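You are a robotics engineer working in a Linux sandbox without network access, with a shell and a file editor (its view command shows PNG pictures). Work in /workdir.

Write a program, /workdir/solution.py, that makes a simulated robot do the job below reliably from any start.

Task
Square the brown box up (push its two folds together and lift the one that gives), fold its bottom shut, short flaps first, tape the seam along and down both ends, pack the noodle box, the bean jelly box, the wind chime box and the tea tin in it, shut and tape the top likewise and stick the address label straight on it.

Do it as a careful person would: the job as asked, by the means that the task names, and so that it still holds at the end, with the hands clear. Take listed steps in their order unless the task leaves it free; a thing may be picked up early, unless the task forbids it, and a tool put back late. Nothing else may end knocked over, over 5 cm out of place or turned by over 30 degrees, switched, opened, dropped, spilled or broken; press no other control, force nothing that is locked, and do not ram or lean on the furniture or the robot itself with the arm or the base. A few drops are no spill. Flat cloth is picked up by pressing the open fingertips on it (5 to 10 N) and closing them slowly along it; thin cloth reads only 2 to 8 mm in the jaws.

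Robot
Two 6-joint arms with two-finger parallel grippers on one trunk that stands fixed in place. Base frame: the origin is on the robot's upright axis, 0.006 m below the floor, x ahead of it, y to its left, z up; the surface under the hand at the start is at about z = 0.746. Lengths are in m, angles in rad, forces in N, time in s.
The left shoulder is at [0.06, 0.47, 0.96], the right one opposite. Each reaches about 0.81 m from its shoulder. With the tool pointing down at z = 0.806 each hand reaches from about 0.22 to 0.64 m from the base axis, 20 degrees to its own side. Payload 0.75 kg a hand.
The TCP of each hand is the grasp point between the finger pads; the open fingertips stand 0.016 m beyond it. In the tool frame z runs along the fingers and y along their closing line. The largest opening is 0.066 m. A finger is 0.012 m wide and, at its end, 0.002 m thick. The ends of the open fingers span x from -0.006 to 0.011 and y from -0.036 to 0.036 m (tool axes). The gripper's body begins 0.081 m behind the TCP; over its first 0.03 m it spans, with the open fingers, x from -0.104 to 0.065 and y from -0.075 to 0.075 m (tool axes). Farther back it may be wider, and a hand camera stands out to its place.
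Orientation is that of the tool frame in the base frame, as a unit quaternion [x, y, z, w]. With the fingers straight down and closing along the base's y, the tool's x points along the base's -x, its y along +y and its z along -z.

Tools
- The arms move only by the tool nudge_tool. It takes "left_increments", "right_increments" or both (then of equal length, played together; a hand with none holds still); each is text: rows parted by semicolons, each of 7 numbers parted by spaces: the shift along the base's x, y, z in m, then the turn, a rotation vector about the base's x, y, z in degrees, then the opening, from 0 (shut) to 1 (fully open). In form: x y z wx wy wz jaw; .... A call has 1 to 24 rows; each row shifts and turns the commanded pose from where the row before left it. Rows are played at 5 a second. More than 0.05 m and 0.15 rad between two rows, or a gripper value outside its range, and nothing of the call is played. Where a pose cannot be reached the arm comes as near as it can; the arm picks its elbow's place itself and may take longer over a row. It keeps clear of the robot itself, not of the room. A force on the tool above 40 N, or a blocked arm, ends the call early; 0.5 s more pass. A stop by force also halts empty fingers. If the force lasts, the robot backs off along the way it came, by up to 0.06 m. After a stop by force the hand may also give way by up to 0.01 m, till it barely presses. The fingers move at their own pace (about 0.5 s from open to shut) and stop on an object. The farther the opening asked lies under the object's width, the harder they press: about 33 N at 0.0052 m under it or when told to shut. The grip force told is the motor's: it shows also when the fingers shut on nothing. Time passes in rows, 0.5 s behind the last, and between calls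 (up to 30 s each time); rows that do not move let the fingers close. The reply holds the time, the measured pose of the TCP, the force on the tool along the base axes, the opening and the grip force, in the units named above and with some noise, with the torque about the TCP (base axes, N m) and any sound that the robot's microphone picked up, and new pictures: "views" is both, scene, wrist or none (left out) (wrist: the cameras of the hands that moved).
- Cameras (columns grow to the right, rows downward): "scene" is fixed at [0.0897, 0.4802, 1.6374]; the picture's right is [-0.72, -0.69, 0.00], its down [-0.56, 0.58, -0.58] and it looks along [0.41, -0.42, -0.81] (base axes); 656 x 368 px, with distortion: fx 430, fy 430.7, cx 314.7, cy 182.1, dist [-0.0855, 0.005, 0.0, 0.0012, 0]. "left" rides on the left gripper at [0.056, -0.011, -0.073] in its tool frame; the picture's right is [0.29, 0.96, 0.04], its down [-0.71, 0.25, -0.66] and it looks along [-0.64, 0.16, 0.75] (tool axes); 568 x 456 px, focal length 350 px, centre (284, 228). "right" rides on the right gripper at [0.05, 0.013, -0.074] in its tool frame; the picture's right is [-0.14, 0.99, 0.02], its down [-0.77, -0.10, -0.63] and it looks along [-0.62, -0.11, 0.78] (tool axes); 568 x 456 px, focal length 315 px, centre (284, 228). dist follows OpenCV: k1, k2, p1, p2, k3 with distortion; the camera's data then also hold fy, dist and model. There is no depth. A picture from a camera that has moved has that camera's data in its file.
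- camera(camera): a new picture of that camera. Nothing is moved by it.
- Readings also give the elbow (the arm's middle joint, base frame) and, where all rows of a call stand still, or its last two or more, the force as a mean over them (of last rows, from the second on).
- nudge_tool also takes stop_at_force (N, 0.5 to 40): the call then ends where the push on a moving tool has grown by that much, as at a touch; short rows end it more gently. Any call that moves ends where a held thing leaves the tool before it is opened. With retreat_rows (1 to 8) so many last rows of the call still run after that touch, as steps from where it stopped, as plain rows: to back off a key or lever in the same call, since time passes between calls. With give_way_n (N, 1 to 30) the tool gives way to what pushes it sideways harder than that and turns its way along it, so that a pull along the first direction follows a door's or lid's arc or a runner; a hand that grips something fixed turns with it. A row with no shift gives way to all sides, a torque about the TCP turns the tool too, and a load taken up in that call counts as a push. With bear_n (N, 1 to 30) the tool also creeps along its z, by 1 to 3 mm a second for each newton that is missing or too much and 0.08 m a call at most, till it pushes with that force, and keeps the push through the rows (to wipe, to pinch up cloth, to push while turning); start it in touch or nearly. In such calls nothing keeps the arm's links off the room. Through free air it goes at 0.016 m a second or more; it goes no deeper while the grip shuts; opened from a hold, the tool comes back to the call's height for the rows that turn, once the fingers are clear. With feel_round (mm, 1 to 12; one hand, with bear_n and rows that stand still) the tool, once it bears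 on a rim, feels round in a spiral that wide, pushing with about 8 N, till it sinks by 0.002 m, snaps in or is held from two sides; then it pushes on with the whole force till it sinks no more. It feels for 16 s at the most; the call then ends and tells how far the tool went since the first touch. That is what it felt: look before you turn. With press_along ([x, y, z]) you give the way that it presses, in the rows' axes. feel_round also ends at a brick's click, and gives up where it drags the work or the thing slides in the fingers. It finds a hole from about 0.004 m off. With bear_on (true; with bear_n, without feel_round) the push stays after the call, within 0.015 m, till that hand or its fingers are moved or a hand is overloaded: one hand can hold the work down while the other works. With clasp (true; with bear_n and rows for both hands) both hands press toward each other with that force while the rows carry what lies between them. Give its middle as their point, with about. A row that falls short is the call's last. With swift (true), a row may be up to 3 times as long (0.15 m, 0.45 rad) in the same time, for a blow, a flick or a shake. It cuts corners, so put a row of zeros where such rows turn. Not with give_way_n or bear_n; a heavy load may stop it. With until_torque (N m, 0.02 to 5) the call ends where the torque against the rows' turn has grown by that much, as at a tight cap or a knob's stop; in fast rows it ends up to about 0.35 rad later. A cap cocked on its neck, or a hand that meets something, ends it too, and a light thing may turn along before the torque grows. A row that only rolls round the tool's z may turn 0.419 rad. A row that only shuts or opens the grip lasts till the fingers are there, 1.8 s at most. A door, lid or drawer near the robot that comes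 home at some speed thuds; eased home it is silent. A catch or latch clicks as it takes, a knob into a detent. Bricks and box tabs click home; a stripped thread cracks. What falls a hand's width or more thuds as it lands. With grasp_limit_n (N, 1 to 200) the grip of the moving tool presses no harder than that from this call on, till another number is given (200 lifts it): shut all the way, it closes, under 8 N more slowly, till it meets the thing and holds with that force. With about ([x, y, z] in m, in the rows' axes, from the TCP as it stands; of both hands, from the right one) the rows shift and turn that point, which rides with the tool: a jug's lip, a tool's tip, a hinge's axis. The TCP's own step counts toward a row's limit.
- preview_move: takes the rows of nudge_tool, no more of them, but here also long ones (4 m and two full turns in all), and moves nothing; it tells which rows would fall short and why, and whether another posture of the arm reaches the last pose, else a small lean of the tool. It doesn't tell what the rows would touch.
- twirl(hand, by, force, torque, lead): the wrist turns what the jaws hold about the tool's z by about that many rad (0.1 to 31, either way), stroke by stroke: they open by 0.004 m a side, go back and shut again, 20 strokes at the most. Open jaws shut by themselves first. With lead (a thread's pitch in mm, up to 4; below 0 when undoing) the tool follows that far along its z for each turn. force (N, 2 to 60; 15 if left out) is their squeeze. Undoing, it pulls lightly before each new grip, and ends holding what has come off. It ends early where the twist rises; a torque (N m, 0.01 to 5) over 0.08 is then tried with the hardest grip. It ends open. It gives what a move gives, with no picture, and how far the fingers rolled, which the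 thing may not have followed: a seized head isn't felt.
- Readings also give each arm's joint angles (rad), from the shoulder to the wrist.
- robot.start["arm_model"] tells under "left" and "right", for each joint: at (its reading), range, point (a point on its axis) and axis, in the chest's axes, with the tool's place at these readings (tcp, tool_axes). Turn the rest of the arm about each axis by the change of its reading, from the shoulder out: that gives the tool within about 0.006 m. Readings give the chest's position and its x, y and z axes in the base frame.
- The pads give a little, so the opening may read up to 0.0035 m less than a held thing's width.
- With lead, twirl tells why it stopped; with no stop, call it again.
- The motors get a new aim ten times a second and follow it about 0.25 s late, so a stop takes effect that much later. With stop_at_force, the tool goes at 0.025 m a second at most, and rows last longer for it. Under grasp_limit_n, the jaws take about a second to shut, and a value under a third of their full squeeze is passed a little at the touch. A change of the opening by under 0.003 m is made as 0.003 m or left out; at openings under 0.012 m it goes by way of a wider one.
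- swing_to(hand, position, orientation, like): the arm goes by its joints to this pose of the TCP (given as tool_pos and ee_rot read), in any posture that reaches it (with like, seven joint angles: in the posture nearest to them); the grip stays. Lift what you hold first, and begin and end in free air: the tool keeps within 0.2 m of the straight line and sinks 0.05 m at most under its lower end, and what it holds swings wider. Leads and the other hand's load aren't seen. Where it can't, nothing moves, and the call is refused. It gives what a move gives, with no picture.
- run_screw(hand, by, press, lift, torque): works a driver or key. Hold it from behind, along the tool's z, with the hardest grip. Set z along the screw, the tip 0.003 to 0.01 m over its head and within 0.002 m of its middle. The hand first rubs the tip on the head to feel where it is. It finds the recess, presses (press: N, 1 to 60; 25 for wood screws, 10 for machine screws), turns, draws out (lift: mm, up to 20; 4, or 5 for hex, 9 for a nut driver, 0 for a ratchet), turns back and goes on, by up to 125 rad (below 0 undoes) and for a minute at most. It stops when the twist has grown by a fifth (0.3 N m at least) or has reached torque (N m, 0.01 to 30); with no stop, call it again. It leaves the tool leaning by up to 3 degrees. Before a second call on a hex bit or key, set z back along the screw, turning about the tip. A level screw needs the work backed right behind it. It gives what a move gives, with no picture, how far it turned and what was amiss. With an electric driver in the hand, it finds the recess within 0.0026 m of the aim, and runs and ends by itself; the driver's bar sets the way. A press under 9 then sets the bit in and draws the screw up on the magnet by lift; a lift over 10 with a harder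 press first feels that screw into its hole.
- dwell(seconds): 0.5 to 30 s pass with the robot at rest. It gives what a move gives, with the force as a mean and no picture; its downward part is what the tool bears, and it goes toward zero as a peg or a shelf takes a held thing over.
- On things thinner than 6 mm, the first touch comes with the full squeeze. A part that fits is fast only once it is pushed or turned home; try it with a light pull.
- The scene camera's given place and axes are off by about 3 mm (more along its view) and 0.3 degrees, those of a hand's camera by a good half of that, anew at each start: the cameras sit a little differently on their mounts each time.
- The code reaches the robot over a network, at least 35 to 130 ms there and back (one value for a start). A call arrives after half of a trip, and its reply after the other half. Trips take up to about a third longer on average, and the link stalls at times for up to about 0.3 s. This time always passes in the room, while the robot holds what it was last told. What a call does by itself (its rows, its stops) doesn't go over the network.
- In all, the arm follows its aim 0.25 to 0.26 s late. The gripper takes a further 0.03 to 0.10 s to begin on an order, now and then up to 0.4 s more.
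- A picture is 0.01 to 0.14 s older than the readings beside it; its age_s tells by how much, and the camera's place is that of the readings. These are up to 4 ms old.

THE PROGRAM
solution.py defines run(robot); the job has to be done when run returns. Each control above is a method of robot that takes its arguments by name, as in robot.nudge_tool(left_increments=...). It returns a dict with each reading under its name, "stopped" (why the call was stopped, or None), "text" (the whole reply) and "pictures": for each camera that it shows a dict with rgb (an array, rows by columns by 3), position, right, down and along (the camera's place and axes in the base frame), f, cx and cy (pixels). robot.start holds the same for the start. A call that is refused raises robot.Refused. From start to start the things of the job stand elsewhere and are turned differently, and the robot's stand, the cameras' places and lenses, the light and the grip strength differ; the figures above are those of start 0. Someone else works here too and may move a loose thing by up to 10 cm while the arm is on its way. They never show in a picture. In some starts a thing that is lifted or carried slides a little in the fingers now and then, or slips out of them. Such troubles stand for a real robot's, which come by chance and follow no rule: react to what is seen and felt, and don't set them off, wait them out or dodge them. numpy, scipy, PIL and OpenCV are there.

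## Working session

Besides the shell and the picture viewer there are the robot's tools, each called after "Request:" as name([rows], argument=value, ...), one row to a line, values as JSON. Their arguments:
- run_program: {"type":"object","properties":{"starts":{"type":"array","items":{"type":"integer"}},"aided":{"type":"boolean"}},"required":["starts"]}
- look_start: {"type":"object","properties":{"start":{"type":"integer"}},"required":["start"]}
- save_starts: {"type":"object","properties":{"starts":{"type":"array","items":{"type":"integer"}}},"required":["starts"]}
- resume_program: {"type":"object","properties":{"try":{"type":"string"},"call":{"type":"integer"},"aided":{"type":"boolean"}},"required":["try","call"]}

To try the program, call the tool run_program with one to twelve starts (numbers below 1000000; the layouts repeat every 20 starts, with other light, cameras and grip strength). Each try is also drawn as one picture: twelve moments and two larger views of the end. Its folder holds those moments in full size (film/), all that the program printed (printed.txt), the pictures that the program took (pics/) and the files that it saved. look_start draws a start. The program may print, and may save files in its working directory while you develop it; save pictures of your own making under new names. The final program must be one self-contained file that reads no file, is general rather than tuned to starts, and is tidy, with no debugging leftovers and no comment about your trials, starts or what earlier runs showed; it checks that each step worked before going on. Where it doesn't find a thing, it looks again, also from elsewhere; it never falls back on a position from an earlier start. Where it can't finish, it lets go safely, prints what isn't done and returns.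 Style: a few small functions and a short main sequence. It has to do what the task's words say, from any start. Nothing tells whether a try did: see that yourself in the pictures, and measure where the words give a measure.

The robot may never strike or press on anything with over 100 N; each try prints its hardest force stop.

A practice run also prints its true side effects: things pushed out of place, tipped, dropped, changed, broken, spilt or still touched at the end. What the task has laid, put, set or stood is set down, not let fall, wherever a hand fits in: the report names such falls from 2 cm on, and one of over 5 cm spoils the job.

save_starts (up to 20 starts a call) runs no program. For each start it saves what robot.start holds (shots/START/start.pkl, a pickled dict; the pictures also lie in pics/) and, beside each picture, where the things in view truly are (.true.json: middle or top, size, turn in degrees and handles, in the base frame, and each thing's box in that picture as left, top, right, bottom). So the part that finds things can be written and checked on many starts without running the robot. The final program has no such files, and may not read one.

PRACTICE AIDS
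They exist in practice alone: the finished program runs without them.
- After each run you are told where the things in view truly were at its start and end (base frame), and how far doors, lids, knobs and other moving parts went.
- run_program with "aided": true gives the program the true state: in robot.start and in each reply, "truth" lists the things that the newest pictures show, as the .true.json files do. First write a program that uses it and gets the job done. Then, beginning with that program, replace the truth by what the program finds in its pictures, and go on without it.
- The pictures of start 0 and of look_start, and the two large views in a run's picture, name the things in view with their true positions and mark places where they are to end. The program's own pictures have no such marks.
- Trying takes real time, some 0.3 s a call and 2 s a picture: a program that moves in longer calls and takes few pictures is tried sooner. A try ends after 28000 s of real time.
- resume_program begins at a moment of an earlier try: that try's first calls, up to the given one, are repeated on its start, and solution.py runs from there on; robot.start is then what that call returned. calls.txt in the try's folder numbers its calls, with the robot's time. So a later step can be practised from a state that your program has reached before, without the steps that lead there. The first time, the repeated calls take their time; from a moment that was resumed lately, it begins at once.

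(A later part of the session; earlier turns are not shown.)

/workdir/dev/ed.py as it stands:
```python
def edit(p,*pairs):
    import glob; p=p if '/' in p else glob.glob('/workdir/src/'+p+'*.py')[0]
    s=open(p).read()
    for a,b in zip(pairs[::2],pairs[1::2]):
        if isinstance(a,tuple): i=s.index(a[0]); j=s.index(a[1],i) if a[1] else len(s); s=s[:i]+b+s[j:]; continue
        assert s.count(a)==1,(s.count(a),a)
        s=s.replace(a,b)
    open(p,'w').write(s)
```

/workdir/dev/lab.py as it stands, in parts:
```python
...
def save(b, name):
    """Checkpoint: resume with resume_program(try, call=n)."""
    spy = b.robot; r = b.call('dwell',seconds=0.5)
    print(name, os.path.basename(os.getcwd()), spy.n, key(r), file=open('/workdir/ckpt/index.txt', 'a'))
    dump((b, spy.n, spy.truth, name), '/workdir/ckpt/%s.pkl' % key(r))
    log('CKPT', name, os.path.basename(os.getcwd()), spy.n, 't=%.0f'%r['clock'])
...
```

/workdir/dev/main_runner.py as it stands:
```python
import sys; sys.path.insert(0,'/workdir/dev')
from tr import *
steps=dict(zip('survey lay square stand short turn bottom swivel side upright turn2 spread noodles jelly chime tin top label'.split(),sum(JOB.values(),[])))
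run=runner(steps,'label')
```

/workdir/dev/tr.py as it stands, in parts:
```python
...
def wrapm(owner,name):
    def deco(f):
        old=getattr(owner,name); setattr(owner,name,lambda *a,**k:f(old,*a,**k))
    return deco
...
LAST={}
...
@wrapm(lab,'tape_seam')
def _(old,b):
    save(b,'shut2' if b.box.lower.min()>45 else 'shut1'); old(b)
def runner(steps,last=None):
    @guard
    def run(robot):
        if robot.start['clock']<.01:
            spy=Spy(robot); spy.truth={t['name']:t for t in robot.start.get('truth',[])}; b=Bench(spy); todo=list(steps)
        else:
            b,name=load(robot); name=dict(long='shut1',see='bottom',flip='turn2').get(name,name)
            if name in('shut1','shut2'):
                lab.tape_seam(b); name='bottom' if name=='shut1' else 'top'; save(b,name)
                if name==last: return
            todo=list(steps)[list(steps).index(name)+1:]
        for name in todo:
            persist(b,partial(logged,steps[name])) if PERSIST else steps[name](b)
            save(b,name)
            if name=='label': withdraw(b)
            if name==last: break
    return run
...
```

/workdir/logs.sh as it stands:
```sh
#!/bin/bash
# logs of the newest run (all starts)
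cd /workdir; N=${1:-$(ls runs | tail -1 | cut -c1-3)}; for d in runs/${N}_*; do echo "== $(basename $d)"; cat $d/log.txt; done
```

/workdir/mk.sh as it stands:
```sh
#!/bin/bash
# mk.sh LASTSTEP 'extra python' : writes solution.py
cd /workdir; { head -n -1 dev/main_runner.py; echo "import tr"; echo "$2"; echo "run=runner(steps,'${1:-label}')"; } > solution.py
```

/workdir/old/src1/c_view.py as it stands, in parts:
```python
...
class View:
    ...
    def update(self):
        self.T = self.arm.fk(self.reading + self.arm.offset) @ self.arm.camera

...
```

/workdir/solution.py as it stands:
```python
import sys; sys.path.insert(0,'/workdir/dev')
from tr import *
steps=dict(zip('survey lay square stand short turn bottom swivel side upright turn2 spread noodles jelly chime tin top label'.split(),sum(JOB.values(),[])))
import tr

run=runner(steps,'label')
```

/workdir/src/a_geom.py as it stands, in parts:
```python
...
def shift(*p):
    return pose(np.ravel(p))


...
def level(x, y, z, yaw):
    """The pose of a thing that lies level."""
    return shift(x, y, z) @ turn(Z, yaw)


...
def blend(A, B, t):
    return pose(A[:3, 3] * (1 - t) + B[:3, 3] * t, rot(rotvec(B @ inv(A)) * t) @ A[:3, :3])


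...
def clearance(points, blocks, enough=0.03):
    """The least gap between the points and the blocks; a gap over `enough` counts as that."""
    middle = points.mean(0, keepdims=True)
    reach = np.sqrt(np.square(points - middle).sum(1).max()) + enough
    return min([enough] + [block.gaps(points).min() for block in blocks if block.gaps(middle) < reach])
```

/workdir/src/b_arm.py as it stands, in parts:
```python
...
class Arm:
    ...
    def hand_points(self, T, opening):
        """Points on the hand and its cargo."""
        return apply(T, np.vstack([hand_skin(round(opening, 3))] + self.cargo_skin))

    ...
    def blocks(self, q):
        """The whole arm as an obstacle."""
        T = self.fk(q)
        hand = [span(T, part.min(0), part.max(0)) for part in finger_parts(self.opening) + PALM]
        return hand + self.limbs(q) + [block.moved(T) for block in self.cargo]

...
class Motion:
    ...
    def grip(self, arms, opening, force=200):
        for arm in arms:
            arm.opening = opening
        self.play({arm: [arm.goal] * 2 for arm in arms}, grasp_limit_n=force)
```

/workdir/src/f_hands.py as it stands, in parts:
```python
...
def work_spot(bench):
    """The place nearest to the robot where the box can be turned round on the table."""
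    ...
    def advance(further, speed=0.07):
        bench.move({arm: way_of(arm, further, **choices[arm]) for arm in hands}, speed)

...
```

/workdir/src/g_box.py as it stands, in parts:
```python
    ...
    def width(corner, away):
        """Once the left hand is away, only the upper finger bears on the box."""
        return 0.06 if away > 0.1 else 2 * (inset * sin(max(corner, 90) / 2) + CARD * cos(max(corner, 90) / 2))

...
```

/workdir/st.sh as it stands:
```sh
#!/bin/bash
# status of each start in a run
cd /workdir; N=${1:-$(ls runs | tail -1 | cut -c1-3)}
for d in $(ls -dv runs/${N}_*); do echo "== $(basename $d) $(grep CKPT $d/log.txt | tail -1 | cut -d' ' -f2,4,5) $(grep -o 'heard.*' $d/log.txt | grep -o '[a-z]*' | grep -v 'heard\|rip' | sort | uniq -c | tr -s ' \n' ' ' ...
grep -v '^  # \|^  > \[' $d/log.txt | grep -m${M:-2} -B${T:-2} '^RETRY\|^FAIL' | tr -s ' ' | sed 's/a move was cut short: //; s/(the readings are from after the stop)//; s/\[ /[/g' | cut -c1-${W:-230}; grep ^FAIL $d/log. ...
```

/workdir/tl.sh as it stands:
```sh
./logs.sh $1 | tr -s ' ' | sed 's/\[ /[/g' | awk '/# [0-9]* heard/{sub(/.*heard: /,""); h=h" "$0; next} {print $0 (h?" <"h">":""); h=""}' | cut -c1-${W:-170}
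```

Request:
run_program(starts=[6,7,8,9,10,11], aided=true)

```text
start 6: the program ran to its end; ended at 360 s after 173 calls; force stops 0; side effects: none; picture: runs/129_start6/film.png
truly, at the start (base frame, m): brown box middle [0.363, -0.036, 0.739], turned -68.0 degrees; noodle box middle [0.386, 0.166, 0.753], turned -102.0 degrees; brown box inside top [0.321, -0.052, 0.821], turned -68.0 degrees; bean jelly box middle [0.357, 0.266, 0.752], turned -93.0 degrees; wind chime box middle [0.487, 0.321, 0.763], turned -152.0 degrees; tea tin middle [0.29, -0.351, 0.773], turned -87.0 degrees; address label middle [0.571, 0.174, 0.813], turned -101.0 degrees; brown box back bottom flap middle [0.337, -0.218, 0.749], turned to 0.0 degrees (shut 90.0, open 0.0); brown box back wall middle [0.422, -0.184, 0.749], turned to 178.0 degrees (shut 90.0, open 0.0); brown box front bottom flap middle [0.278, -0.069, 0.739], turned to 0.0 degrees (shut 90.0, open 0.0); brown box left bottom flap middle [0.269, -0.035, 0.746], turned to 0.0 degrees (shut 90.0, open 0.0); brown box left wall middle [0.35, -0.003, 0.746], turned to 2.0 degrees (shut 90.0, open 0.0); brown box right bottom flap middle [0.353, -0.249, 0.742], turned to -0.0 degrees (shut 90.0, open 0.0); brown box right wall middle [0.435, -0.217, 0.742], turned to 2.0 degrees (shut 90.0, open 0.0); brown box back top flap middle [0.507, -0.151, 0.749], turned to 0.0 degrees (shut 90.0, open 0.0); brown box left top flap middle [0.431, 0.029, 0.746], turned to 0.0 degrees (shut 90.0, open 0.0)
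truly, at the end (base frame, m): brown box middle [0.448, -0.123, 0.739], turned -65.0 degrees; noodle box middle [0.364, 0.359, 0.753], turned 70.0 degrees; brown box inside top [0.408, -0.142, 0.821], turned -65.0 degrees; bean jelly box middle [0.357, 0.266, 0.752], turned -93.0 degrees; wind chime box middle [0.487, 0.321, 0.763], turned -152.0 degrees; tea tin middle [0.29, -0.351, 0.773], turned -87.0 degrees; address label middle [0.571, 0.174, 0.813], turned -101.0 degrees; brown box back bottom flap middle [0.424, -0.286, 0.826], turned to 0.0 degrees (shut 90.0, open 0.0); magazine bundle middle [0.455, 0.465, 0.754], turned -102.0 degrees; brown box right bottom flap middle [0.448, -0.327, 0.781], turned to -0.0 degrees (shut 90.0, open 0.0); red tape gun middle [0.506, -0.473, 0.767], turned 22.0 degrees; brown box back wall middle [0.506, -0.247, 0.826], turned to 148.8 degrees (shut 90.0, open 0.0)
truly, parts that move: brown box back bottom flap turns from 90 (shut) to 0 (open) degrees: 0 at the start, 0 to 0 on the way, 0 at the end; brown box back wall turns from 90 (shut) to 0 (open) degrees: 178 at the start, 94.8 to 178 on the way, 148.8 at the end; brown box front bottom flap turns from 90 (shut) to 0 (open) degrees: 0 at the start, 0 to 1 on the way, 1 at the end; brown box left bottom flap turns from 90 (shut) to 0 (open) degrees: 0 at the start, 0 to 0.1 on the way, 0.1 at the end; brown box left wall turns from 90 (shut) to 0 (open) degrees: 2 at the start, 2 to 85.2 on the way, 31.2 at the end; brown box right bottom flap turns from 90 (shut) to 0 (open) degrees: -0 at the start, -0 to -0 on the way, -0 at the end; brown box right wall turns from 90 (shut) to 0 (open) degrees: 2 at the start, 2 to 85.2 on the way, 31.2 at the end; brown box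 back top flap turns from 90 (shut) to 0 (open) degrees: 0 at the start, 0 to 0 on the way, 0 at the end

start 7: the program ran to its end; ended at 554 s after 267 calls; force stops 0; side effects: gift box back bottom is still touched; gift box front bottom is still touched; gift gun is still touched; picture: runs/129_start7/film.png
truly, at the start (base frame, m): brown box middle [0.408, 0.0, 0.734], turned -92.0 degrees; noodle box middle [0.359, 0.19, 0.747], turned -71.0 degrees; brown box inside top [0.363, 0.002, 0.815], turned -92.0 degrees; bean jelly box middle [0.491, 0.348, 0.746], turned 104.0 degrees; wind chime box middle [0.297, 0.438, 0.758], turned -158.0 degrees; tea tin middle [0.269, -0.338, 0.766], turned -99.0 degrees; address label middle [0.567, 0.223, 0.807], turned -92.0 degrees; brown box back wall middle [0.401, -0.16, 0.743], turned to 178.0 degrees (shut 90.0, open 0.0); brown box back top flap middle [0.493, -0.164, 0.743], turned to 0.0 degrees (shut 90.0, open 0.0); brown box back bottom flap middle [0.31, -0.156, 0.743], turned to 0.0 degrees (shut 90.0, open 0.0); brown box left wall middle [0.409, 0.035, 0.74], turned to 2.0 degrees (shut 90.0, open 0.0); brown box front top flap middle [0.499, -0.004, 0.734], turned to 0.0 degrees (shut 90.0, open 0.0); brown box front bottom flap middle [0.317, 0.003, 0.734], turned to 0.0 degrees (shut 90.0, open 0.0); brown box left top flap middle [0.497, 0.031, 0.74], turned to 0.0 degrees (shut 90.0, open 0.0); brown box left bottom flap middle [0.322, 0.038, 0.74], turned to 0.0 degrees (shut 90.0, open 0.0); red tape gun middle [0.432, -0.417, 0.761], turned -4.0 degrees
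truly, at the end (base frame, m): brown box middle [0.416, -0.11, 0.863], turned -30.0 degrees; noodle box middle [0.326, 0.276, 0.747], turned 174.0 degrees; brown box inside top [0.457, -0.039, 0.908], turned -30.0 degrees; bean jelly box middle [0.491, 0.348, 0.746], turned 104.0 degrees; wind chime box middle [0.297, 0.438, 0.758], turned -158.0 degrees; tea tin middle [0.269, -0.338, 0.766], turned -99.0 degrees; address label middle [0.567, 0.223, 0.807], turned -92.0 degrees; brown box back bottom flap middle [0.473, 0.0, 0.914], turned to 90.3 degrees (shut 90.0, open 0.0); brown box left bottom flap middle [0.39, 0.002, 0.91], turned to 90.0 degrees (shut 90.0, open 0.0); brown box front bottom flap middle [0.436, -0.075, 0.914], turned to 90.3 degrees (shut 90.0, open 0.0); red tape gun middle [0.642, -0.148, 1.103], turned 164.0 degrees; brown box back wall middle [0.493, 0.035, 0.863], turned to 87.8 degrees (shut 90.0, open 0.0); brown box right bottom flap middle [0.519, -0.078, 0.91], turned to 90.0 degrees (shut 90.0, open 0.0); brown box left wall middle [0.354, 0.022, 0.863], turned to 92.2 degrees (shut 90.0, open 0.0); brown box right wall middle [0.555, -0.097, 0.863], turned to 92.2 degrees (shut 90.0, open 0.0); brown box left top flap middle [0.354, 0.022, 0.776], turned to -0.1 degrees (shut 90.0, open 0.0)
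truly, parts that move: brown box back wall turns from 90 (shut) to 0 (open) degrees: 178 at the start, 45 to 178 on the way, 87.8 at the end; brown box back top flap turns from 90 (shut) to 0 (open) degrees: 0 at the start, -0.3 to 0.7 on the way, -0.3 at the end; brown box back bottom flap turns from 90 (shut) to 0 (open) degrees: 0 at the start, -0.1 to 90.3 on the way, 90.3 at the end; brown box left wall turns from 90 (shut) to 0 (open) degrees: 2 at the start, 2 to 135 on the way, 92.2 at the end; brown box front top flap turns from 90 (shut) to 0 (open) degrees: 0 at the start, 0 to 1.6 on the way, 1.3 at the end; brown box front bottom flap turns from 90 (shut) to 0 (open) degrees: 0 at the start, -1 to 90.3 on the way, 90.3 at the end; brown box left top flap turns from 90 (shut) to 0 (open) degrees: 0 at the start, -0.1 to 0 on the way, -0.1 at the end; brown box left bottom flap turns from 90 (shut) to 0 (open) degrees: 0 at the start, -0.1 to 148.3 on the way, 90 at the end

start 8: the program ran to its end; ended at 753 s after 349 calls; force stops 0; side effects: none; picture: runs/129_start8/film.png
truly, at the start (base frame, m): brown box middle [0.462, 0.032, 0.743], turned -98.0 degrees; noodle box middle [0.468, 0.23, 0.758], turned -99.0 degrees; bean jelly box middle [0.416, 0.362, 0.757], turned -86.0 degrees; wind chime box middle [0.558, 0.337, 0.769], turned -15.0 degrees; tea tin middle [0.514, -0.303, 0.775], turned -113.0 degrees; address label middle [0.653, 0.292, 0.816], turned -93.0 degrees; brown box back bottom flap middle [0.35, -0.114, 0.752], turned to 0.0 degrees (shut 90.0, open 0.0); brown box back wall middle [0.44, -0.127, 0.752], turned to 178.0 degrees (shut 90.0, open 0.0); brown box front bottom flap middle [0.372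, 0.044, 0.743], turned to 0.0 degrees (shut 90.0, open 0.0); brown box left bottom flap middle [0.381, 0.079, 0.75], turned to 0.0 degrees (shut 90.0, open 0.0); brown box left wall middle [0.467, 0.066, 0.75], turned to 2.0 degrees (shut 90.0, open 0.0); brown box back top flap middle [0.53, -0.14, 0.752], turned to 0.0 degrees (shut 90.0, open 0.0); brown box front top flap middle [0.553, 0.019, 0.743], turned to 0.0 degrees (shut 90.0, open 0.0); brown box left top flap middle [0.554, 0.054, 0.75], turned to 0.0 degrees (shut 90.0, open 0.0); label feeder middle [0.679, 0.291, 0.779], turned -93.0 degrees
truly, at the end (base frame, m): brown box middle [0.449, -0.071, 0.743], turned -102.0 degrees; noodle box middle [0.414, 0.281, 0.758], turned 93.0 degrees; bean jelly box middle [0.416, 0.362, 0.757], turned -86.0 degrees; wind chime box middle [0.558, 0.337, 0.769], turned -15.0 degrees; tea tin middle [0.515, -0.306, 0.775], turned -114.0 degrees; address label middle [0.653, 0.292, 0.816], turned -93.0 degrees; brown box right wall middle [0.425, -0.18, 0.825], turned to 93.5 degrees (shut 90.0, open 0.0); brown box right bottom flap middle [0.34, -0.162, 0.825], turned to -0.1 degrees (shut 90.0, open 0.0); magazine bundle middle [0.576, 0.551, 0.758], turned -91.0 degrees
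truly, parts that move: brown box back bottom flap turns from 90 (shut) to 0 (open) degrees: 0 at the start, 0 to 0.5 on the way, 0.5 at the end; brown box back wall turns from 90 (shut) to 0 (open) degrees: 178 at the start, 45 to 178 on the way, 86.5 at the end; brown box front bottom flap turns from 90 (shut) to 0 (open) degrees: 0 at the start, 0 to 0.3 on the way, 0 at the end; brown box left bottom flap turns from 90 (shut) to 0 (open) degrees: 0 at the start, -0.7 to 0 on the way, -0.7 at the end; brown box left wall turns from 90 (shut) to 0 (open) degrees: 2 at the start, 2 to 135 on the way, 93.5 at the end; brown box back top flap turns from 90 (shut) to 0 (open) degrees: 0 at the start, 0 to 0.5 on the way, 0.5 at the end; brown box front top flap turns from 90 (shut) to 0 (open) degrees: 0 at the start, 0 to 0.4 on the way, 0 at the end; brown box left top flap turns from 90 (shut) to 0 (open) degrees: 0 at the start, -0.7 to 0.1 on the way, -0.7 at the end

start 9: the program ran to its end; ended at 333 s after 176 calls; force stops 1, the hardest at 40 N; side effects: none; picture: runs/129_start9/film.png
truly, at the start (base frame, m): brown box middle [0.471, 0.068, 0.745], turned -103.0 degrees; noodle box middle [0.432, 0.241, 0.76], turned -92.0 degrees; brown box inside top [0.428, 0.077, 0.827], turned -103.0 degrees; bean jelly box middle [0.362, 0.365, 0.759], turned -171.0 degrees; wind chime box middle [0.464, 0.392, 0.771], turned -46.0 degrees; tea tin middle [0.458, -0.26, 0.777], turned -97.0 degrees; address label middle [0.591, 0.338, 0.819], turned -82.0 degrees; brown box back bottom flap middle [0.347, -0.068, 0.755], turned to 0.0 degrees (shut 90.0, open 0.0); brown box back wall middle [0.436, -0.088, 0.755], turned to 178.0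 degrees (shut 90.0, open 0.0); brown box front bottom flap middle [0.382, 0.088, 0.745], turned to 0.0 degrees (shut 90.0, open 0.0); brown box left bottom flap middle [0.394, 0.121, 0.752], turned to 0.0 degrees (shut 90.0, open 0.0); brown box left wall middle [0.479, 0.102, 0.752], turned to 2.0 degrees (shut 90.0, open 0.0); brown box back top flap middle [0.525, -0.109, 0.755], turned to 0.0 degrees (shut 90.0, open 0.0); brown box front top flap middle [0.56, 0.047, 0.745], turned to 0.0 degrees (shut 90.0, open 0.0); brown box left top flap middle [0.564, 0.082, 0.752], turned to 0.0 degrees (shut 90.0, open 0.0); label feeder middle [0.616, 0.341, 0.781], turned -82.0 degrees
truly, at the end (base frame, m): brown box middle [0.441, 0.027, 0.745], turned -101.0 degrees; noodle box middle [0.433, 0.254, 0.769], turned 149.0 degrees; brown box inside top [0.398, 0.036, 0.827], turned -101.0 degrees; bean jelly box middle [0.362, 0.365, 0.759], turned -171.0 degrees; wind chime box middle [0.464, 0.392, 0.771], turned -46.0 degrees; tea tin middle [0.458, -0.265, 0.777], turned -98.0 degrees; address label middle [0.591, 0.338, 0.819], turned -82.0 degrees; magazine bundle middle [0.505, 0.567, 0.762], turned -78.0 degrees
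truly, parts that move: brown box back bottom flap turns from 90 (shut) to 0 (open) degrees: 0 at the start, 0 to 0.4 on the way, 0.4 at the end; brown box back wall turns from 90 (shut) to 0 (open) degrees: 178 at the start, 89.3 to 178 on the way, 146.4 at the end; brown box front bottom flap turns from 90 (shut) to 0 (open) degrees: 0 at the start, -0.1 to 0.3 on the way, 0.1 at the end; brown box left bottom flap turns from 90 (shut) to 0 (open) degrees: 0 at the start, 0 to 1.5 on the way, 1.3 at the end; brown box left wall turns from 90 (shut) to 0 (open) degrees: 2 at the start, 2 to 90.7 on the way, 33.6 at the end; brown box back top flap turns from 90 (shut) to 0 (open) degrees: 0 at the start, 0 to 0.4 on the way, 0.4 at the end; brown box front top flap turns from 90 (shut) to 0 (open) degrees: 0 at the start, 0 to 0.4 on the way, 0.4 at the end; brown box left top flap turns from 90 (shut) to 0 (open) degrees: 0 at the start, 0 to 0 on the way, 0 at the end

start 10: the program ran to its end; ended at 643 s after 345 calls; force stops 1, the hardest at 40 N; side effects: paper crate was pushed out of place; picture: runs/129_start10/film.png
truly, at the start (base frame, m): brown box middle [0.423, -0.005, 0.751], turned -84.0 degrees; noodle box middle [0.492, 0.222, 0.766], turned -108.0 degrees; brown box inside top [0.379, -0.01, 0.833], turned -84.0 degrees; bean jelly box middle [0.552, 0.315, 0.765], turned 160.0 degrees; wind chime box middle [0.426, 0.322, 0.777], turned 64.0 degrees; tea tin middle [0.332, -0.329, 0.785], turned -91.0 degrees; address label middle [0.654, 0.238, 0.825], turned -100.0 degrees; brown box back bottom flap middle [0.348, -0.173, 0.761], turned to 0.0 degrees (shut 90.0, open 0.0); brown box front bottom flap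 middle [0.332, -0.014, 0.751], turned to 0.0 degrees (shut 90.0, open 0.0); brown box left bottom flap middle [0.332, 0.021, 0.758], turned to 0.0 degrees (shut 90.0, open 0.0); brown box back wall middle [0.439, -0.164, 0.761], turned to 178.0 degrees (shut 90.0, open 0.0); brown box left wall middle [0.419, 0.03, 0.758], turned to 2.0 degrees (shut 90.0, open 0.0); brown box back top flap middle [0.53, -0.155, 0.761], turned to 0.0 degrees (shut 90.0, open 0.0); brown box front top flap middle [0.514, 0.004, 0.751], turned to 0.0 degrees (shut 90.0, open 0.0); brown box left top flap middle [0.506, 0.039, 0.758], turned to 0.0 degrees (shut 90.0, open 0.0); label feeder middle [0.679, 0.234, 0.787], turned -100.0 degrees
truly, at the end (base frame, m): noodle box middle [0.492, 0.222, 0.766], turned -108.0 degrees; brown box inside top [0.39, -0.167, 0.837], turned -90.0 degrees; bean jelly box middle [0.552, 0.315, 0.765], turned 160.0 degrees; wind chime box middle [0.426, 0.322, 0.777], turned 64.0 degrees; tea tin middle [0.329, -0.464, 0.785], turned -81.0 degrees; address label middle [0.654, 0.238, 0.825], turned -100.0 degrees; red tape gun middle [0.457, -0.42, 0.787], turned -7.0 degrees; brown box back bottom flap middle [0.342, -0.324, 0.759], turned to -0.0 degrees (shut 90.0, open 0.0); brown box back wall middle [0.433, -0.324, 0.759], turned to 178.0 degrees (shut 90.0, open 0.0); magazine bundle middle [0.594, 0.502, 0.768], turned -95.0 degrees; brown box back top flap middle [0.525, -0.325, 0.759], turned to 0.3 degrees (shut 90.0, open 0.0)
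truly, parts that move: brown box back bottom flap turns from 90 (shut) to 0 (open) degrees: 0 at the start, -0.2 to 0 on the way, -0 at the end; brown box front bottom flap turns from 90 (shut) to 0 (open) degrees: 0 at the start, 0 to 0.2 on the way, 0.2 at the end; brown box left bottom flap turns from 90 (shut) to 0 (open) degrees: 0 at the start, 0 to 0.1 on the way, 0.1 at the end; brown box back wall turns from 90 (shut) to 0 (open) degrees: 178 at the start, 178 to 178 on the way, 178 at the end; brown box left wall turns from 90 (shut) to 0 (open) degrees: 2 at the start, 2 to 2 on the way, 2 at the end; brown box back top flap turns from 90 (shut) to 0 (open) degrees: 0 at the start, 0 to 0.3 on the way, 0.3 at the end; brown box front top flap turns from 90 (shut) to 0 (open) degrees: 0 at the start, 0 to 0.3 on the way, 0.2 at the end; brown box left top flap turns from 90 (shut) to 0 (open) degrees: 0 at the start, 0 to 0.1 on the way, 0 at the end

start 11: the program ran to its end; ended at 537 s after 260 calls; force stops 0; side effects: gift box back bottom is still touched; gift box front bottom is still touched; gift gun is still touched; picture: runs/129_start11/film.png
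truly, at the start (base frame, m): brown box middle [0.446, 0.055, 0.735], turned -97.0 degrees; noodle box middle [0.396, 0.216, 0.749], turned 85.0 degrees; brown box inside top [0.402, 0.06, 0.817], turned -97.0 degrees; bean jelly box middle [0.309, 0.321, 0.748], turned -92.0 degrees; wind chime box middle [0.357, 0.429, 0.759], turned 89.0 degrees; tea tin middle [0.348, -0.246, 0.768], turned -67.0 degrees; address label middle [0.504, 0.391, 0.808], turned -95.0 degrees; brown box back bottom flap middle [0.337, -0.093, 0.744], turned to 0.0 degrees (shut 90.0, open 0.0); brown box front bottom flap middle [0.355, 0.066, 0.735], turned to 0.0 degrees (shut 90.0, open 0.0); brown box left bottom flap middle [0.363, 0.1, 0.742], turned to 0.0 degrees (shut 90.0, open 0.0); brown box back wall middle [0.428, -0.104, 0.744], turned to 178.0 degrees (shut 90.0, open 0.0); brown box left wall middle [0.45, 0.09, 0.742], turned to 2.0 degrees (shut 90.0, open 0.0); brown box back top flap middle [0.518, -0.114, 0.744], turned to 0.0 degrees (shut 90.0, open 0.0); brown box front top flap middle [0.537, 0.044, 0.735], turned to 0.0 degrees (shut 90.0, open 0.0); brown box left top flap middle [0.537, 0.08, 0.742], turned to 0.0 degrees (shut 90.0, open 0.0); label feeder middle [0.53, 0.389, 0.771], turned -95.0 degrees
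truly, at the end (base frame, m): brown box middle [0.418, -0.099, 0.865], turned -32.0 degrees; noodle box middle [0.303, 0.216, 0.749], turned -169.0 degrees; brown box inside top [0.461, -0.029, 0.909], turned -32.0 degrees; bean jelly box middle [0.309, 0.324, 0.748], turned -92.0 degrees; wind chime box middle [0.357, 0.429, 0.759], turned 89.0 degrees; tea tin middle [0.355, -0.347, 0.768], turned -49.0 degrees; address label middle [0.504, 0.391, 0.808], turned -95.0 degrees; brown box left bottom flap middle [0.394, 0.014, 0.911], turned to 90.0 degrees (shut 90.0, open 0.0); brown box back bottom flap middle [0.477, 0.009, 0.915], turned to 90.3 degrees (shut 90.0, open 0.0); brown box front bottom flap middle [0.439, -0.064, 0.915], turned to 90.3 degrees (shut 90.0, open 0.0); red tape gun middle [0.644, -0.139, 1.107], turned 160.0 degrees; brown box left wall middle [0.359, 0.034, 0.865], turned to 92.3 degrees (shut 90.0, open 0.0); brown box back wall middle [0.498, 0.044, 0.865], turned to 87.7 degrees (shut 90.0, open 0.0); brown box right bottom flap middle [0.522, -0.069, 0.911], turned to 90.0 degrees (shut 90.0, open 0.0); brown box right wall middle [0.557, -0.089, 0.865], turned to 92.3 degrees (shut 90.0, open 0.0); brown box left top flap middle [0.359, 0.034, 0.777], turned to -0.1 degrees (shut 90.0, open 0.0)
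truly, parts that move: brown box back bottom flap turns from 90 (shut) to 0 (open) degrees: 0 at the start, 0 to 90.3 on the way, 90.3 at the end; brown box front bottom flap turns from 90 (shut) to 0 (open) degrees: 0 at the start, -0.1 to 90.3 on the way, 90.3 at the end; brown box left bottom flap turns from 90 (shut) to 0 (open) degrees: 0 at the start, 0 to 147.7 on the way, 90 at the end; brown box back wall turns from 90 (shut) to 0 (open) degrees: 178 at the start, 45 to 178 on the way, 87.7 at the end; brown box left wall turns from 90 (shut) to 0 (open) degrees: 2 at the start, 2 to 135 on the way, 92.3 at the end; brown box back top flap turns from 90 (shut) to 0 (open) degrees: 0 at the start, -0.4 to 0.7 on the way, -0.4 at the end; brown box front top flap turns from 90 (shut) to 0 (open) degrees: 0 at the start, -0.1 to 2.1 on the way, 0.7 at the end; brown box left top flap turns from 90 (shut) to 0 (open) degrees: 0 at the start, -0.1 to 0 on the way, -0.1 at the end
```

```bash
cd /workdir; ./st.sh
```

```text
== 129_start6 lay 86 t=172  !0
 plan left 0.76 open=0 back=24 (card 30@0 strain 0.99@20/21 d=0.298 q=[1. -0.1 2.3 0.3 -0.2 0.8]; gap 30@0)
 plan right 12.29 open=0 back=0 (card 26@2 strain 0.89@0/21 d=0.567 q=[-0. 0.9 0.9 0.6 1.7 -0.5]; gap -27@0)
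RETRY 126 Trouble('the right hand has no room or no reach') square_up:102><genexpr>:102>overbend:87>prepare:201>reach:46
--
 plan left 0.79 open=0 back=24 (card 30@0 strain 1.00@20/21 d=0.298 q=[1. -0.1 2.3 0.2 -0.2 0.9]; gap 30@0)
 plan right 11.22 open=0 back=0 (card 26@2 strain 0.86@0/21 d=0.565 q=[-0. 0.9 0.9 0.6 1.6 -0.5]; gap -25@0)
RETRY 145 Trouble('the right hand has no room or no reach') square_up:102><genexpr>:102>overbend:87>prepare:201>reach:46
FAIL Trouble('the right hand has no room or no reach') persist:42>square_up:102><genexpr>:102>overbe
== 129_start7 shut1 214 t=460  !1
 box [85] moved [5. -12.] 1 c=78 [0 0 0 0] err [2. 2. -1.] 0.4 c=78 b[1 0 -0 0] t[-0 0 -0 0]
 ! 132 stopped in row 2 (right hand): the held thing left the tool; the commanded pose is now the measured one
RETRY 132 Missed('stopped in row 2 (right hand): the held thing left the tool; the comma square_up:102><genexpr>:102>overbend:92>advance:192>move:333>play:321>call:292
--
 hold [62, 64, 25] [0.9 -0.8 -1.2 0.1 -0.8 -1.6]
 plan right 1.49 open=0 lean=-3 (card 30@0 strain 0.87@0/23 d=0.523 q=[0.3 0.5 1.3 -1.4 -0.7 1.4]; gap 8@1)
FAIL TypeError("_() got an unexpected keyword argument 'from_left'") run:70>run:69>persist:42>logged:52>seal_bottom:5><lambda>:7>_:56>tape_seam:174>run_tape:141><lambda>:7
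FAIL TypeError("_() got an unexpected keyword argument 'from_left'") run:70>run:69>persist:42>logged
== 129_start8 lay 64 t=119  !1
 box [86] moved [-2. -9.] -1 c=79 [0 0 0 0] err [-3. -1. 1.] -0.2 c=79 b[-0 0 -0 0] t[1 0 -0 0]
 box [85] moved [-1. -9.] -1 c=79 [0 0 0 0] err [-3. -1. 1.] -0.1 c=79 b[-0 0 -0 0] t[1 0 -0 0]
RETRY 179 Trouble('the box does not come square') square_up:103
--
 box [86] moved [-1. -6.] -0 c=79 [0 0 0 0] err [-3. -1. 1.] -0.3 c=79 b[-0 0 -0 0] t[1 0 -0 0]
 box [86] moved [-0. -7.] -1 c=78 [0 0 0 0] err [-3. -1. 1.] -0.2 c=78 b[-0 0 -1 0] t[1 0 -0 0]
RETRY 268 Trouble('the box does not come square') square_up:103
FAIL Missed('a move was cut short: stopped in row 2 (right hand): the held thing left the tool; the 
== 129_start9 lay 63 t=115  !3
 to [0.4 0.26]
 ! 91 stopped in row 2 (right hand): the force on the tool passed its limit at 40 N ; the comman
RETRY 91 Blocked('stopped in row 2 (right hand): the force on the tool passed its limit square_up:100><genexpr>:100>push_folds:53>gives:38>advance:192>move:333>play:321>call:292
--
 box [87] moved [-2. 12.] 2 c=43 [0 0 0 0] err [3. -1. 4.] -0.4 c=42 b[-0 0 1 0] t[1 0 0 0]
 ! 138 stopped in row 3 (right hand): the held thing left the tool; the commanded pose is now the measured one
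RETRY 138 Missed('stopped in row 3 (right hand): the held thing left the tool; the comma square_up:102><genexpr>:102>overbend:92>advance:192>move:333>play:321>call:292
FAIL Missed('a move was cut short: stopped in row 3 (right hand): the held thing left the tool; the 
== 129_start10 lay 64 t=119  !1
 close tape [4 2 1] z2 [71] change [-0.5 -0.5]
 ! 193 stopped in row 9 (right hand): the force on the tool passed its limit at 40 N ; the comman
RETRY 193 Blocked('stopped in row 9 (right hand): the force on the tool passed its limit square_up:100><genexpr>:100>push_folds:47>prepare:197>make_room:173>again:71>slide_gun:149>transfer:113>put:103>go:336>move:333>play:321>call
--
 locate tape [7 4 2] 0.35 near
 locate tape [8 2 1] 0.44 near
RETRY 271 Trouble('the tape gun is not to be found') square_up:100><genexpr>:100>push_folds:47>prepare:197>make_room:173>again:71>slide_gun:142>find:154
FAIL Trouble('the tape gun is not to be found') persist:42>square_up:100><genexpr>:100>push_folds:47
== 129_start11 shut1 238 t=495  !1
 box [85] moved [-0. -8.] -0 c=78 [0 0 0 0] err [-3. -7. 1.] -0.6 c=78 b[0 0 1 0] t[-0 0 -0 0]
 ! 134 stopped in row 2 (right hand): the held thing left the tool; the commanded pose is now the measured one
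RETRY 134 Missed('stopped in row 2 (right hand): the held thing left the tool; the comma square_up:102><genexpr>:102>overbend:92>advance:192>move:333>play:321>call:292
--
 close tape [-8 -8 -1] z0 [55] change [0.4 -0. ]
 hold [71, 36, 30] [1.2 0.2 -0.9 -0.4 3.8 0.1]
FAIL TypeError("_() got an unexpected keyword argument 'from_left'") run:70>run:69>persist:42>logged:52>seal_bottom:5><lambda>:7>_:56>tape_seam:174>run_tape:141><lambda>:7
FAIL TypeError("_() got an unexpected keyword argument 'from_left'") run:70>run:69>persist:42>logged
```

```bash
cd /workdir && python3 - <<'E'
import sys; sys.path.insert(0,'dev')
from ed import edit
edit('dev/tr.py','''def _(old,b):
    LAST.pop('fits',0)
    try: old(b)''','''def _(old,b,**k):
    LAST.pop('fits',0)
    try: old(b,**k)''','def runner(','''@wrapm(lab,'overbend')
def _(old,b,*a):
    save(b,'pushed'); return old(b,*a)
def runner(''',"dict(long='shut1',","dict(pushed='lay',long='shut1',")
E
./mk.sh square 'tr.VERBOSE=True; tr.PERSIST=False; after_prepare(nth=2,every=1,upto=21)'; for s in 6 9 10; do grep -v "^  locate.*[0-9] $" runs/129_start$s/log.txt | head -22 | tr -s ' ' | cut -c1-170; done
```

```text
 cal [ 0.1 -0.9 -1.1 0.1] 0.95
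CKPT survey 129_start6 63 t=107
 bring noodle bo [0.38 0.17]
 locate noodle [1 0 0] 0.94 near
 close noodle [1 0 0] z-2 [92] change [0.2 0.1]
 to [0.33 0.17]
CKPT lay 129_start6 86 t=172
 aside noodle bo [0.33 0.17]
 locate noodle [0 1 0] 0.94 near
 close noodle [-1 1 0] z-2 [93] change [-0.9 0.2]
 to [0.37 0.36]
 box [88] moved [12. 4.] 4 c=32 [0 0 0 0] err [ 1. -2. -1.] 0.1 c=31 b[-0 0 0 1] t[-0 0 0 0]
 plan left 0.76 open=0 back=24 (card 30@0 strain 0.99@20/21 d=0.298 q=[ 1. -0.1 2.3 0.3 -0.2 0.8]; gap 30@0)
 plan right 12.29 open=0 back=0 (card 26@2 strain 0.89@0/21 d=0.567 q=[-0. 0.9 0.9 0.6 1.7 -0.5]; gap -27@0)
RETRY 126 Trouble('the right hand has no room or no reach') square_up:102><genexpr>:102>overbend:87>prepare:201>reach:46
 box [88] moved [-0. -1.] -0 c=32 [0 0 1 1] err [ 1. -2. -1.] -0.3 c=31 b[-0 0 0 1] t[-0 0 0 0]
 plan left 0.79 open=0 back=24 (card 30@0 strain 1.00@20/21 d=0.298 q=[ 1. -0.1 2.3 0.2 -0.2 0.9]; gap 30@0)
 plan right 11.22 open=0 back=0 (card 26@2 strain 0.86@0/21 d=0.565 q=[-0. 0.9 0.9 0.6 1.6 -0.5]; gap -25@0)
RETRY 145 Trouble('the right hand has no room or no reach') square_up:102><genexpr>:102>overbend:87>prepare:201>reach:46
 box [89] moved [ 0. -0.] 0 c=32 [0 0 1 1] err [ 1. -2. -1.] -0.2 c=31 b[-0 0 0 1] t[-0 0 0 0]
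 plan left 0.79 open=0 back=24 (card 30@0 strain 1.00@20/21 d=0.298 q=[ 1. -0.1 2.3 0.2 -0.2 0.9]; gap 30@0)
 plan right 11.37 open=0 back=0 (card 26@2 strain 0.87@0/21 d=0.565 q=[-0. 0.9 0.9 0.6 1.6 -0.5]; gap -25@0)
 cal [ 4.7 -0.9 1.6 -0.4] 0.96
CKPT survey 129_start9 62 t=99
CKPT lay 129_start9 63 t=115
 aside noodle bo [0.44 0.24]
 locate noodle [ 4 -3 -1] 0.93 near
 close noodle [ 4 -3 -1] z1 [92] change [0.5 0.3]
 to [0.4 0.26]
 # 91 stopped in row 2 (right hand): the force on the tool passed its limit at 40 N (the readings are from after the stop); the commanded pose is now the measured one
 ! 91 a move was cut short: stopped in row 2 (right hand): the force on the tool passed its limit at 40 N (the readings are from after the stop); the comman
RETRY 91 Blocked('a move was cut short: stopped in row 2 (right hand): the force on the tool passed its limit square_up:100><genexpr>:100>push_folds:53>gives:38>advance:1
 box [93] moved [-5. -4.] -0 c=2 [ 0 -3 1 1] err [ 4. -1. 1.] -0.5 c=2 b[-0 0 0 0] t[0 0 0 0]
 box [87] moved [-2. 12.] 2 c=43 [0 0 0 0] err [ 3. -1. 4.] -0.4 c=42 b[-0 0 1 0] t[1 0 0 0]
 # 138 stopped in row 3 (right hand): the held thing left the tool; the commanded pose is now the measured one
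 ! 138 a move was cut short: stopped in row 3 (right hand): the held thing left the tool; the commanded pose is now the measured one
RETRY 138 Missed('a move was cut short: stopped in row 3 (right hand): the held thing left the tool; the comma square_up:102><genexpr>:102>overbend:92>advance:192>move:33
 box [89] moved [ 8. 25.] -0 c=33 [-1 -1 4 2] err [ 5. -1. 2.] -0.5 c=32 b[-0 0 1 0] t[1 0 0 0]
 # 166 stopped in row 3 (right hand): the held thing left the tool; the commanded pose is now the measured one
 ! 166 a move was cut short: stopped in row 3 (right hand): the held thing left the tool; the commanded pose is now the measured one
RETRY 166 Missed('a move was cut short: stopped in row 3 (right hand): the held thing left the tool; the comma square_up:102><genexpr>:102>overbend:92>advance:192>move:33
FAIL Missed('a move was cut short: stopped in row 3 (right hand): the held thing left the tool; the commanded pose is now the measured one') persist:42>square_up:102><gen
 cal [ 2.7 -0.3 3.1 0.3] 0.95
CKPT survey 129_start10 63 t=103
CKPT lay 129_start10 64 t=119
 box [22, 23, 93] moved [-14. 35.] -3 c=1 [0 0 0 1] err [3. 0. 3.] -0.0 c=2 b[-0 -0 0 0] t[0 0 0 0]
 slide gun
 locate tape [3 3 1] 0.69 near
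 close tape [4 3 0] z2 [44] change [ 0.1 -0.4]
 by [-0.016 -0.054]
 box [55, 90] moved [-7. 55.] 0 c=2 [0 0 0 0] err [3. 1. 3.] 0.2 c=2 b[0 -0 0 0] t[0 0 0 0]
 slide gun
 locate tape [4 3 0] 0.75 near
 close tape [4 3 0] z2 [58] change [-0.3 -0.6]
 by [-0.012 -0.058]
 box [54, 55, 86] moved [-8. 54.] -3 c=2 [0 0 0 0] err [4. 1. 4.] 0.4 c=2 b[0 -0 0 0] t[0 0 0 0]
 slide gun
 locate tape [5 3 1] 0.70 near
 close tape [4 2 1] z2 [71] change [-0.5 -0.5]
 # 193 stopped in row 9 (right hand): the force on the tool passed its limit at 40 N (the readings are from after the stop); the commanded pose is now the measured one
 ! 193 a move was cut short: stopped in row 9 (right hand): the force on the tool passed its limit at 40 N (the readings are from after the stop); the comman
RETRY 193 Blocked('a move was cut short: stopped in row 9 (right hand): the force on the tool passed its limit square_up:100><genexpr>:100>push_folds:47>prepare:197>make_
 box [86] moved [-1. -0.] -0 c=0 [0 0 0 5] err [3. 1. 8.] 0.0 c=2 b[0 -0 0 0] t[0 0 0 0]
 slide gun
```

Request:
resume_program(try="129_start8", call=64, aided=true)

```text
start 8: the program ran to its end; ended at 293 s after 112 calls; force stops 0; side effects: none; picture: runs/130_start8/film.png
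truly, at the start (base frame, m): brown box middle [0.462, 0.032, 0.743], turned -98.0 degrees; noodle box middle [0.468, 0.23, 0.758], turned -99.0 degrees; bean jelly box middle [0.416, 0.362, 0.757], turned -86.0 degrees; wind chime box middle [0.558, 0.337, 0.769], turned -15.0 degrees; tea tin middle [0.514, -0.303, 0.775], turned -113.0 degrees; address label middle [0.653, 0.292, 0.816], turned -93.0 degrees; brown box back bottom flap middle [0.35, -0.114, 0.752], turned to 0.0 degrees (shut 90.0, open 0.0); brown box back wall middle [0.44, -0.127, 0.752], turned to 178.0 degrees (shut 90.0, open 0.0); brown box front bottom flap middle [0.372, 0.044, 0.743], turned to 0.0 degrees (shut 90.0, open 0.0); brown box left bottom flap middle [0.381, 0.079, 0.75], turned to 0.0 degrees (shut 90.0, open 0.0); brown box left wall middle [0.467, 0.066, 0.75], turned to 2.0 degrees (shut 90.0, open 0.0); brown box back top flap middle [0.53, -0.14, 0.752], turned to 0.0 degrees (shut 90.0, open 0.0); brown box front top flap middle [0.553, 0.019, 0.743], turned to 0.0 degrees (shut 90.0, open 0.0); brown box left top flap middle [0.554, 0.054, 0.75], turned to 0.0 degrees (shut 90.0, open 0.0); label feeder middle [0.679, 0.291, 0.779], turned -93.0 degrees
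truly, at the end (base frame, m): brown box middle [0.444, -0.069, 0.743], turned -97.0 degrees; noodle box middle [0.415, 0.282, 0.758], turned 92.0 degrees; brown box inside top [0.4, -0.063, 0.825], turned -97.0 degrees; bean jelly box middle [0.416, 0.362, 0.757], turned -86.0 degrees; wind chime box middle [0.558, 0.337, 0.769], turned -15.0 degrees; tea tin middle [0.514, -0.305, 0.775], turned -114.0 degrees; address label middle [0.653, 0.292, 0.816], turned -93.0 degrees; brown box right wall middle [0.427, -0.202, 0.823], turned to 77.5 degrees (shut 90.0, open 0.0); brown box right top flap middle [0.514, -0.212, 0.823], turned to 1.2 degrees (shut 90.0, open 0.0); brown box right bottom flap middle [0.341, -0.191, 0.822], turned to -0.0 degrees (shut 90.0, open 0.0); brown box back wall middle [0.44, -0.103, 0.903], turned to 102.5 degrees (shut 90.0, open 0.0); brown box back top flap middle [0.531, -0.115, 0.903], turned to 0.1 degrees (shut 90.0, open 0.0); brown box back bottom flap middle [0.349, -0.091, 0.903], turned to 0.1 degrees (shut 90.0, open 0.0); brown box left wall middle [0.457, 0.03, 0.823], turned to 77.5 degrees (shut 90.0, open 0.0); brown box left bottom flap middle [0.37, 0.041, 0.823], turned to -0.1 degrees (shut 90.0, open 0.0); brown box left top flap middle [0.544, 0.019, 0.824], turned to -0.9 degrees (shut 90.0, open 0.0)
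truly, parts that move: brown box back bottom flap turns from 90 (shut) to 0 (open) degrees: 0 at the start, 0 to 0.1 on the way, 0.1 at the end; brown box back wall turns from 90 (shut) to 0 (open) degrees: 178 at the start, 45 to 178 on the way, 102.5 at the end; brown box front bottom flap turns from 90 (shut) to 0 (open) degrees: 0 at the start, 0 to 0.4 on the way, 0.4 at the end; brown box left bottom flap turns from 90 (shut) to 0 (open) degrees: 0 at the start, -0.1 to 0 on the way, -0.1 at the end; brown box left wall turns from 90 (shut) to 0 (open) degrees: 2 at the start, 2 to 135 on the way, 77.5 at the end; brown box back top flap turns from 90 (shut) to 0 (open) degrees: 0 at the start, 0 to 0.1 on the way, 0.1 at the end; brown box front top flap turns from 90 (shut) to 0 (open) degrees: 0 at the start, 0 to 1.3 on the way, 0.7 at the end; brown box left top flap turns from 90 (shut) to 0 (open) degrees: 0 at the start, -1 to 0 on the way, -0.9 at the end
```

```bash
cd /workdir && W=200 ./tl.sh | sed 's/ b\[[^]]*\] t\[[^]]*\]//'
```

```text
== 130_start8
 aside noodle bo [0.47 0.23]
 locate noodle [-2 0 0] 0.93 near
 plan left 0.04 open=0.066 spin=0 pitc=0 roll=0 alon=0 
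 close noodle [-3 0 0] z1 [93] change [-1.8 -0.5]
 to [0.41 0.28]
 plan left 0.04 open=0.04 alon=0 firs=15 back=0 
 plan right 0.04 open=0.04 alon=0 firs=15 back=0 
 box [89] moved [-4. 17.] 1 c=37 [0 0 0 0] err [-3. -1. 0.] -0.4 c=37
CKPT pushed 130_start8 109 t=215
 plan left 0.04 open=0 back=12 
 plan right 0.02 open=0 back=0 
 1/3 #115 c=37 [0.435 -0.131 0.793] -97 [-0. 1. -0.01] l[0 -1 -3][3 -2 6] r[1 0 -1][1 0 4]
 2/3 #118 c=37 [0.435 -0.131 0.793] -97 [-0. 1. -0.01] l[-2 0 0][-12 10 6] r[1 1 0][2 -1 4]
 3/3 #121 c=37 [0.435 -0.131 0.793] -97 [0. 1. -0.01] l[0 0 1][-13 12 6] r[2 0 -1][-10 -2 4]
 1/1 #124 c=45 [0.435 -0.121 0.802] -98 [0.01 1. -0. ] l[0 0 1][3 -2 5] r[1 -1 -1][-2 -2 -10]
 1/1 #127 c=56 [0.437 -0.109 0.812] -97 [0. 1. -0.] l[2 1 2][4 0 6] r[3 -2 -1][2 -2 -7]
 1/1 #130 c=67 [0.439 -0.095 0.818] -98 [0. 1. 0.] l[4 2 2][5 0 6] r[4 -3 -1][-5 -7 -4]
 1/1 #133 c=79 [0.441 -0.08 0.823] -98 [-0. 1. -0.] l[5 6 -1][13 -2 -10] r[5 -4 3][-10 -10 6]
 1/1 #136 c=93 [0.443 -0.061 0.825] -97 [-0. 1. -0.] l[6 9 -4][16 -3 -11] r[7 -1 8][-10 -8 8]
 1/1 #139 c=109 [0.443 -0.049 0.82 ] -98 [-0. 1. -0.] l[4 5 -3][12 -3 -5] r[4 1 8][-9 -8 7]
 1/1 #142 c=125 [0.444 -0.04 0.811] -98 [-0.01 1. 0. ] l[1 1 -2][10 -5 -1] r[2 0 2][-11 -9 3]
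 1/1 #145 c=127 [0.441 -0.043 0.809] -98 [-0. 1. 0.] l[-2 -1 -2][-1 -1 -9] r[0 3 -1][12 8 1]
 1/3 #148 c=131 [0.444 -0.035 0.805] -97 [-0. 1. 0.] l[-2 -1 -2][-1 -1 -8] r[1 0 0][-12 -10 1]
 2/3 #151 c=135 [0.448 -0.021 0.801] -97 [0. 1. 0.] l[-2 -1 -2][0 -1 -9] r[1 2 3][-13 -12 3]
 3/3 #154 c=135 [0.454 -0.005 0.801] -97 [-0. 1. 0.] l[-2 -1 -2][-2 -1 -8] r[6 3 17][-11 -15 12]
 1/7 #158 c=135 [0.455 -0.005 0.801] -97 [0. 1. 0.] l[-1 0 -1][2 -1 -4] r[2 3 6][5 4 -1]
 2/7 #161 c=126 [0.45 -0.022 0.81 ] -98 [0. 1. 0.] l[-1 0 -1][2 0 -3] r[0 2 1][14 12 -2]
 3/7 #164 c=114 [0.448 -0.036 0.818] -98 [-0. 1. -0.] l[-1 0 -2][-4 3 -6] r[0 3 2][13 8 -2]
 4/7 #167 c=102 [0.446 -0.053 0.823] -98 [0. 1. 0.] l[-2 0 -3][-1 2 -7] r[0 3 2][12 8 -3]
 5/7 #170 c=89 [0.443 -0.07 0.825] -98 [0. 1. -0.] l[-1 1 0][-7 4 -3] r[-1 1 1][13 6 -5]
 6/7 #173 c=78 [0.442 -0.085 0.823] -98 [0. 1. 0.01] l[0 0 -2][-15 6 0] r[1 2 3][10 4 -1]
 7/7 #176 c=78 [0.442 -0.086 0.823] -97 [0. 1. 0.] l[-1 -1 -2][17 -5 -3] r[0 1 -2][10 4 -6]
FAIL Trouble('trace over') square_up:102><genexpr>:102>overbend:95>advance:192
```

```bash
cd /workdir && python3 - <<'E'
import sys; sys.path.insert(0,'dev')
from ed import edit
edit('g','''np.linspace(137, 75, 6)] + [(75, 0.05, 0, 0.15)]''','''np.linspace(137, 87, 5)] + [(90, 0.05, 0, 0.15)]''',
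''' + [(114, 0, 1, 0.15)]
    press = [(corner, 0, 1, 0.15) for corner in (122, 130, 137)]''','''
    press = [(corner, 0, 1, 0.15) for corner in (114, 122, 128, 134)]''','np.linspace(137, 87','np.linspace(134, 87',
'''        advance([stage], 0.06)
    advance(press''','''        with suppress(Missed):  # the fold may leave the fingertips
            advance([stage], 0.06)
    bench.grip([bench.right], width(*press[0][::3]))
    advance(press''',
'''        up += np.interp(corner, (flat, flat + 8), (aim_up''','''        up += felt[arm] + np.interp(corner, (flat, flat + 8), (aim_up''',
'''        return ground @ shift(drift * (cos(flat) - cos(corner)))
''','''        return blend(ground, last, (cos(flat) - cos(corner)) / (cos(flat) - cos(80)))
''','''    drift = vec(0.145, work_spot(bench)[0] - bench.box.T[0, 3], 0)
''','''    last, felt = level(work_spot(bench)[0], 0.04, ground[2, 3], ACROSS), dict.fromkeys(bench.arms, 0)
''','''    advance(approach)
    advance(squeeze[:2], 0.03)
''','''    advance(approach)
    advance([Each((flat, 0, 0.011, -0.009), (flat, 0, 0.011, -0.016))], 0.025)
    felt.update({arm: arm.hand_points(arm.at, arm.opening)[:, 2].min() - ground[2, 3] for arm in bench.arms})
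    print("felt", *felt.values())
    advance(squeeze[:2], 0.03)
''','range(12, 33, 4)','range(12, 25, 4)')
edit('f','clearance(points, there.blocks(), 0.015))','clearance(points, there.blocks(), 0.025))')
E
./mk.sh square 'tr.VERBOSE=True; tr.PERSIST=False; after_prepare(nth=1,every=1,upto=12,show=show_fold)'
```

```text
(no output)
```

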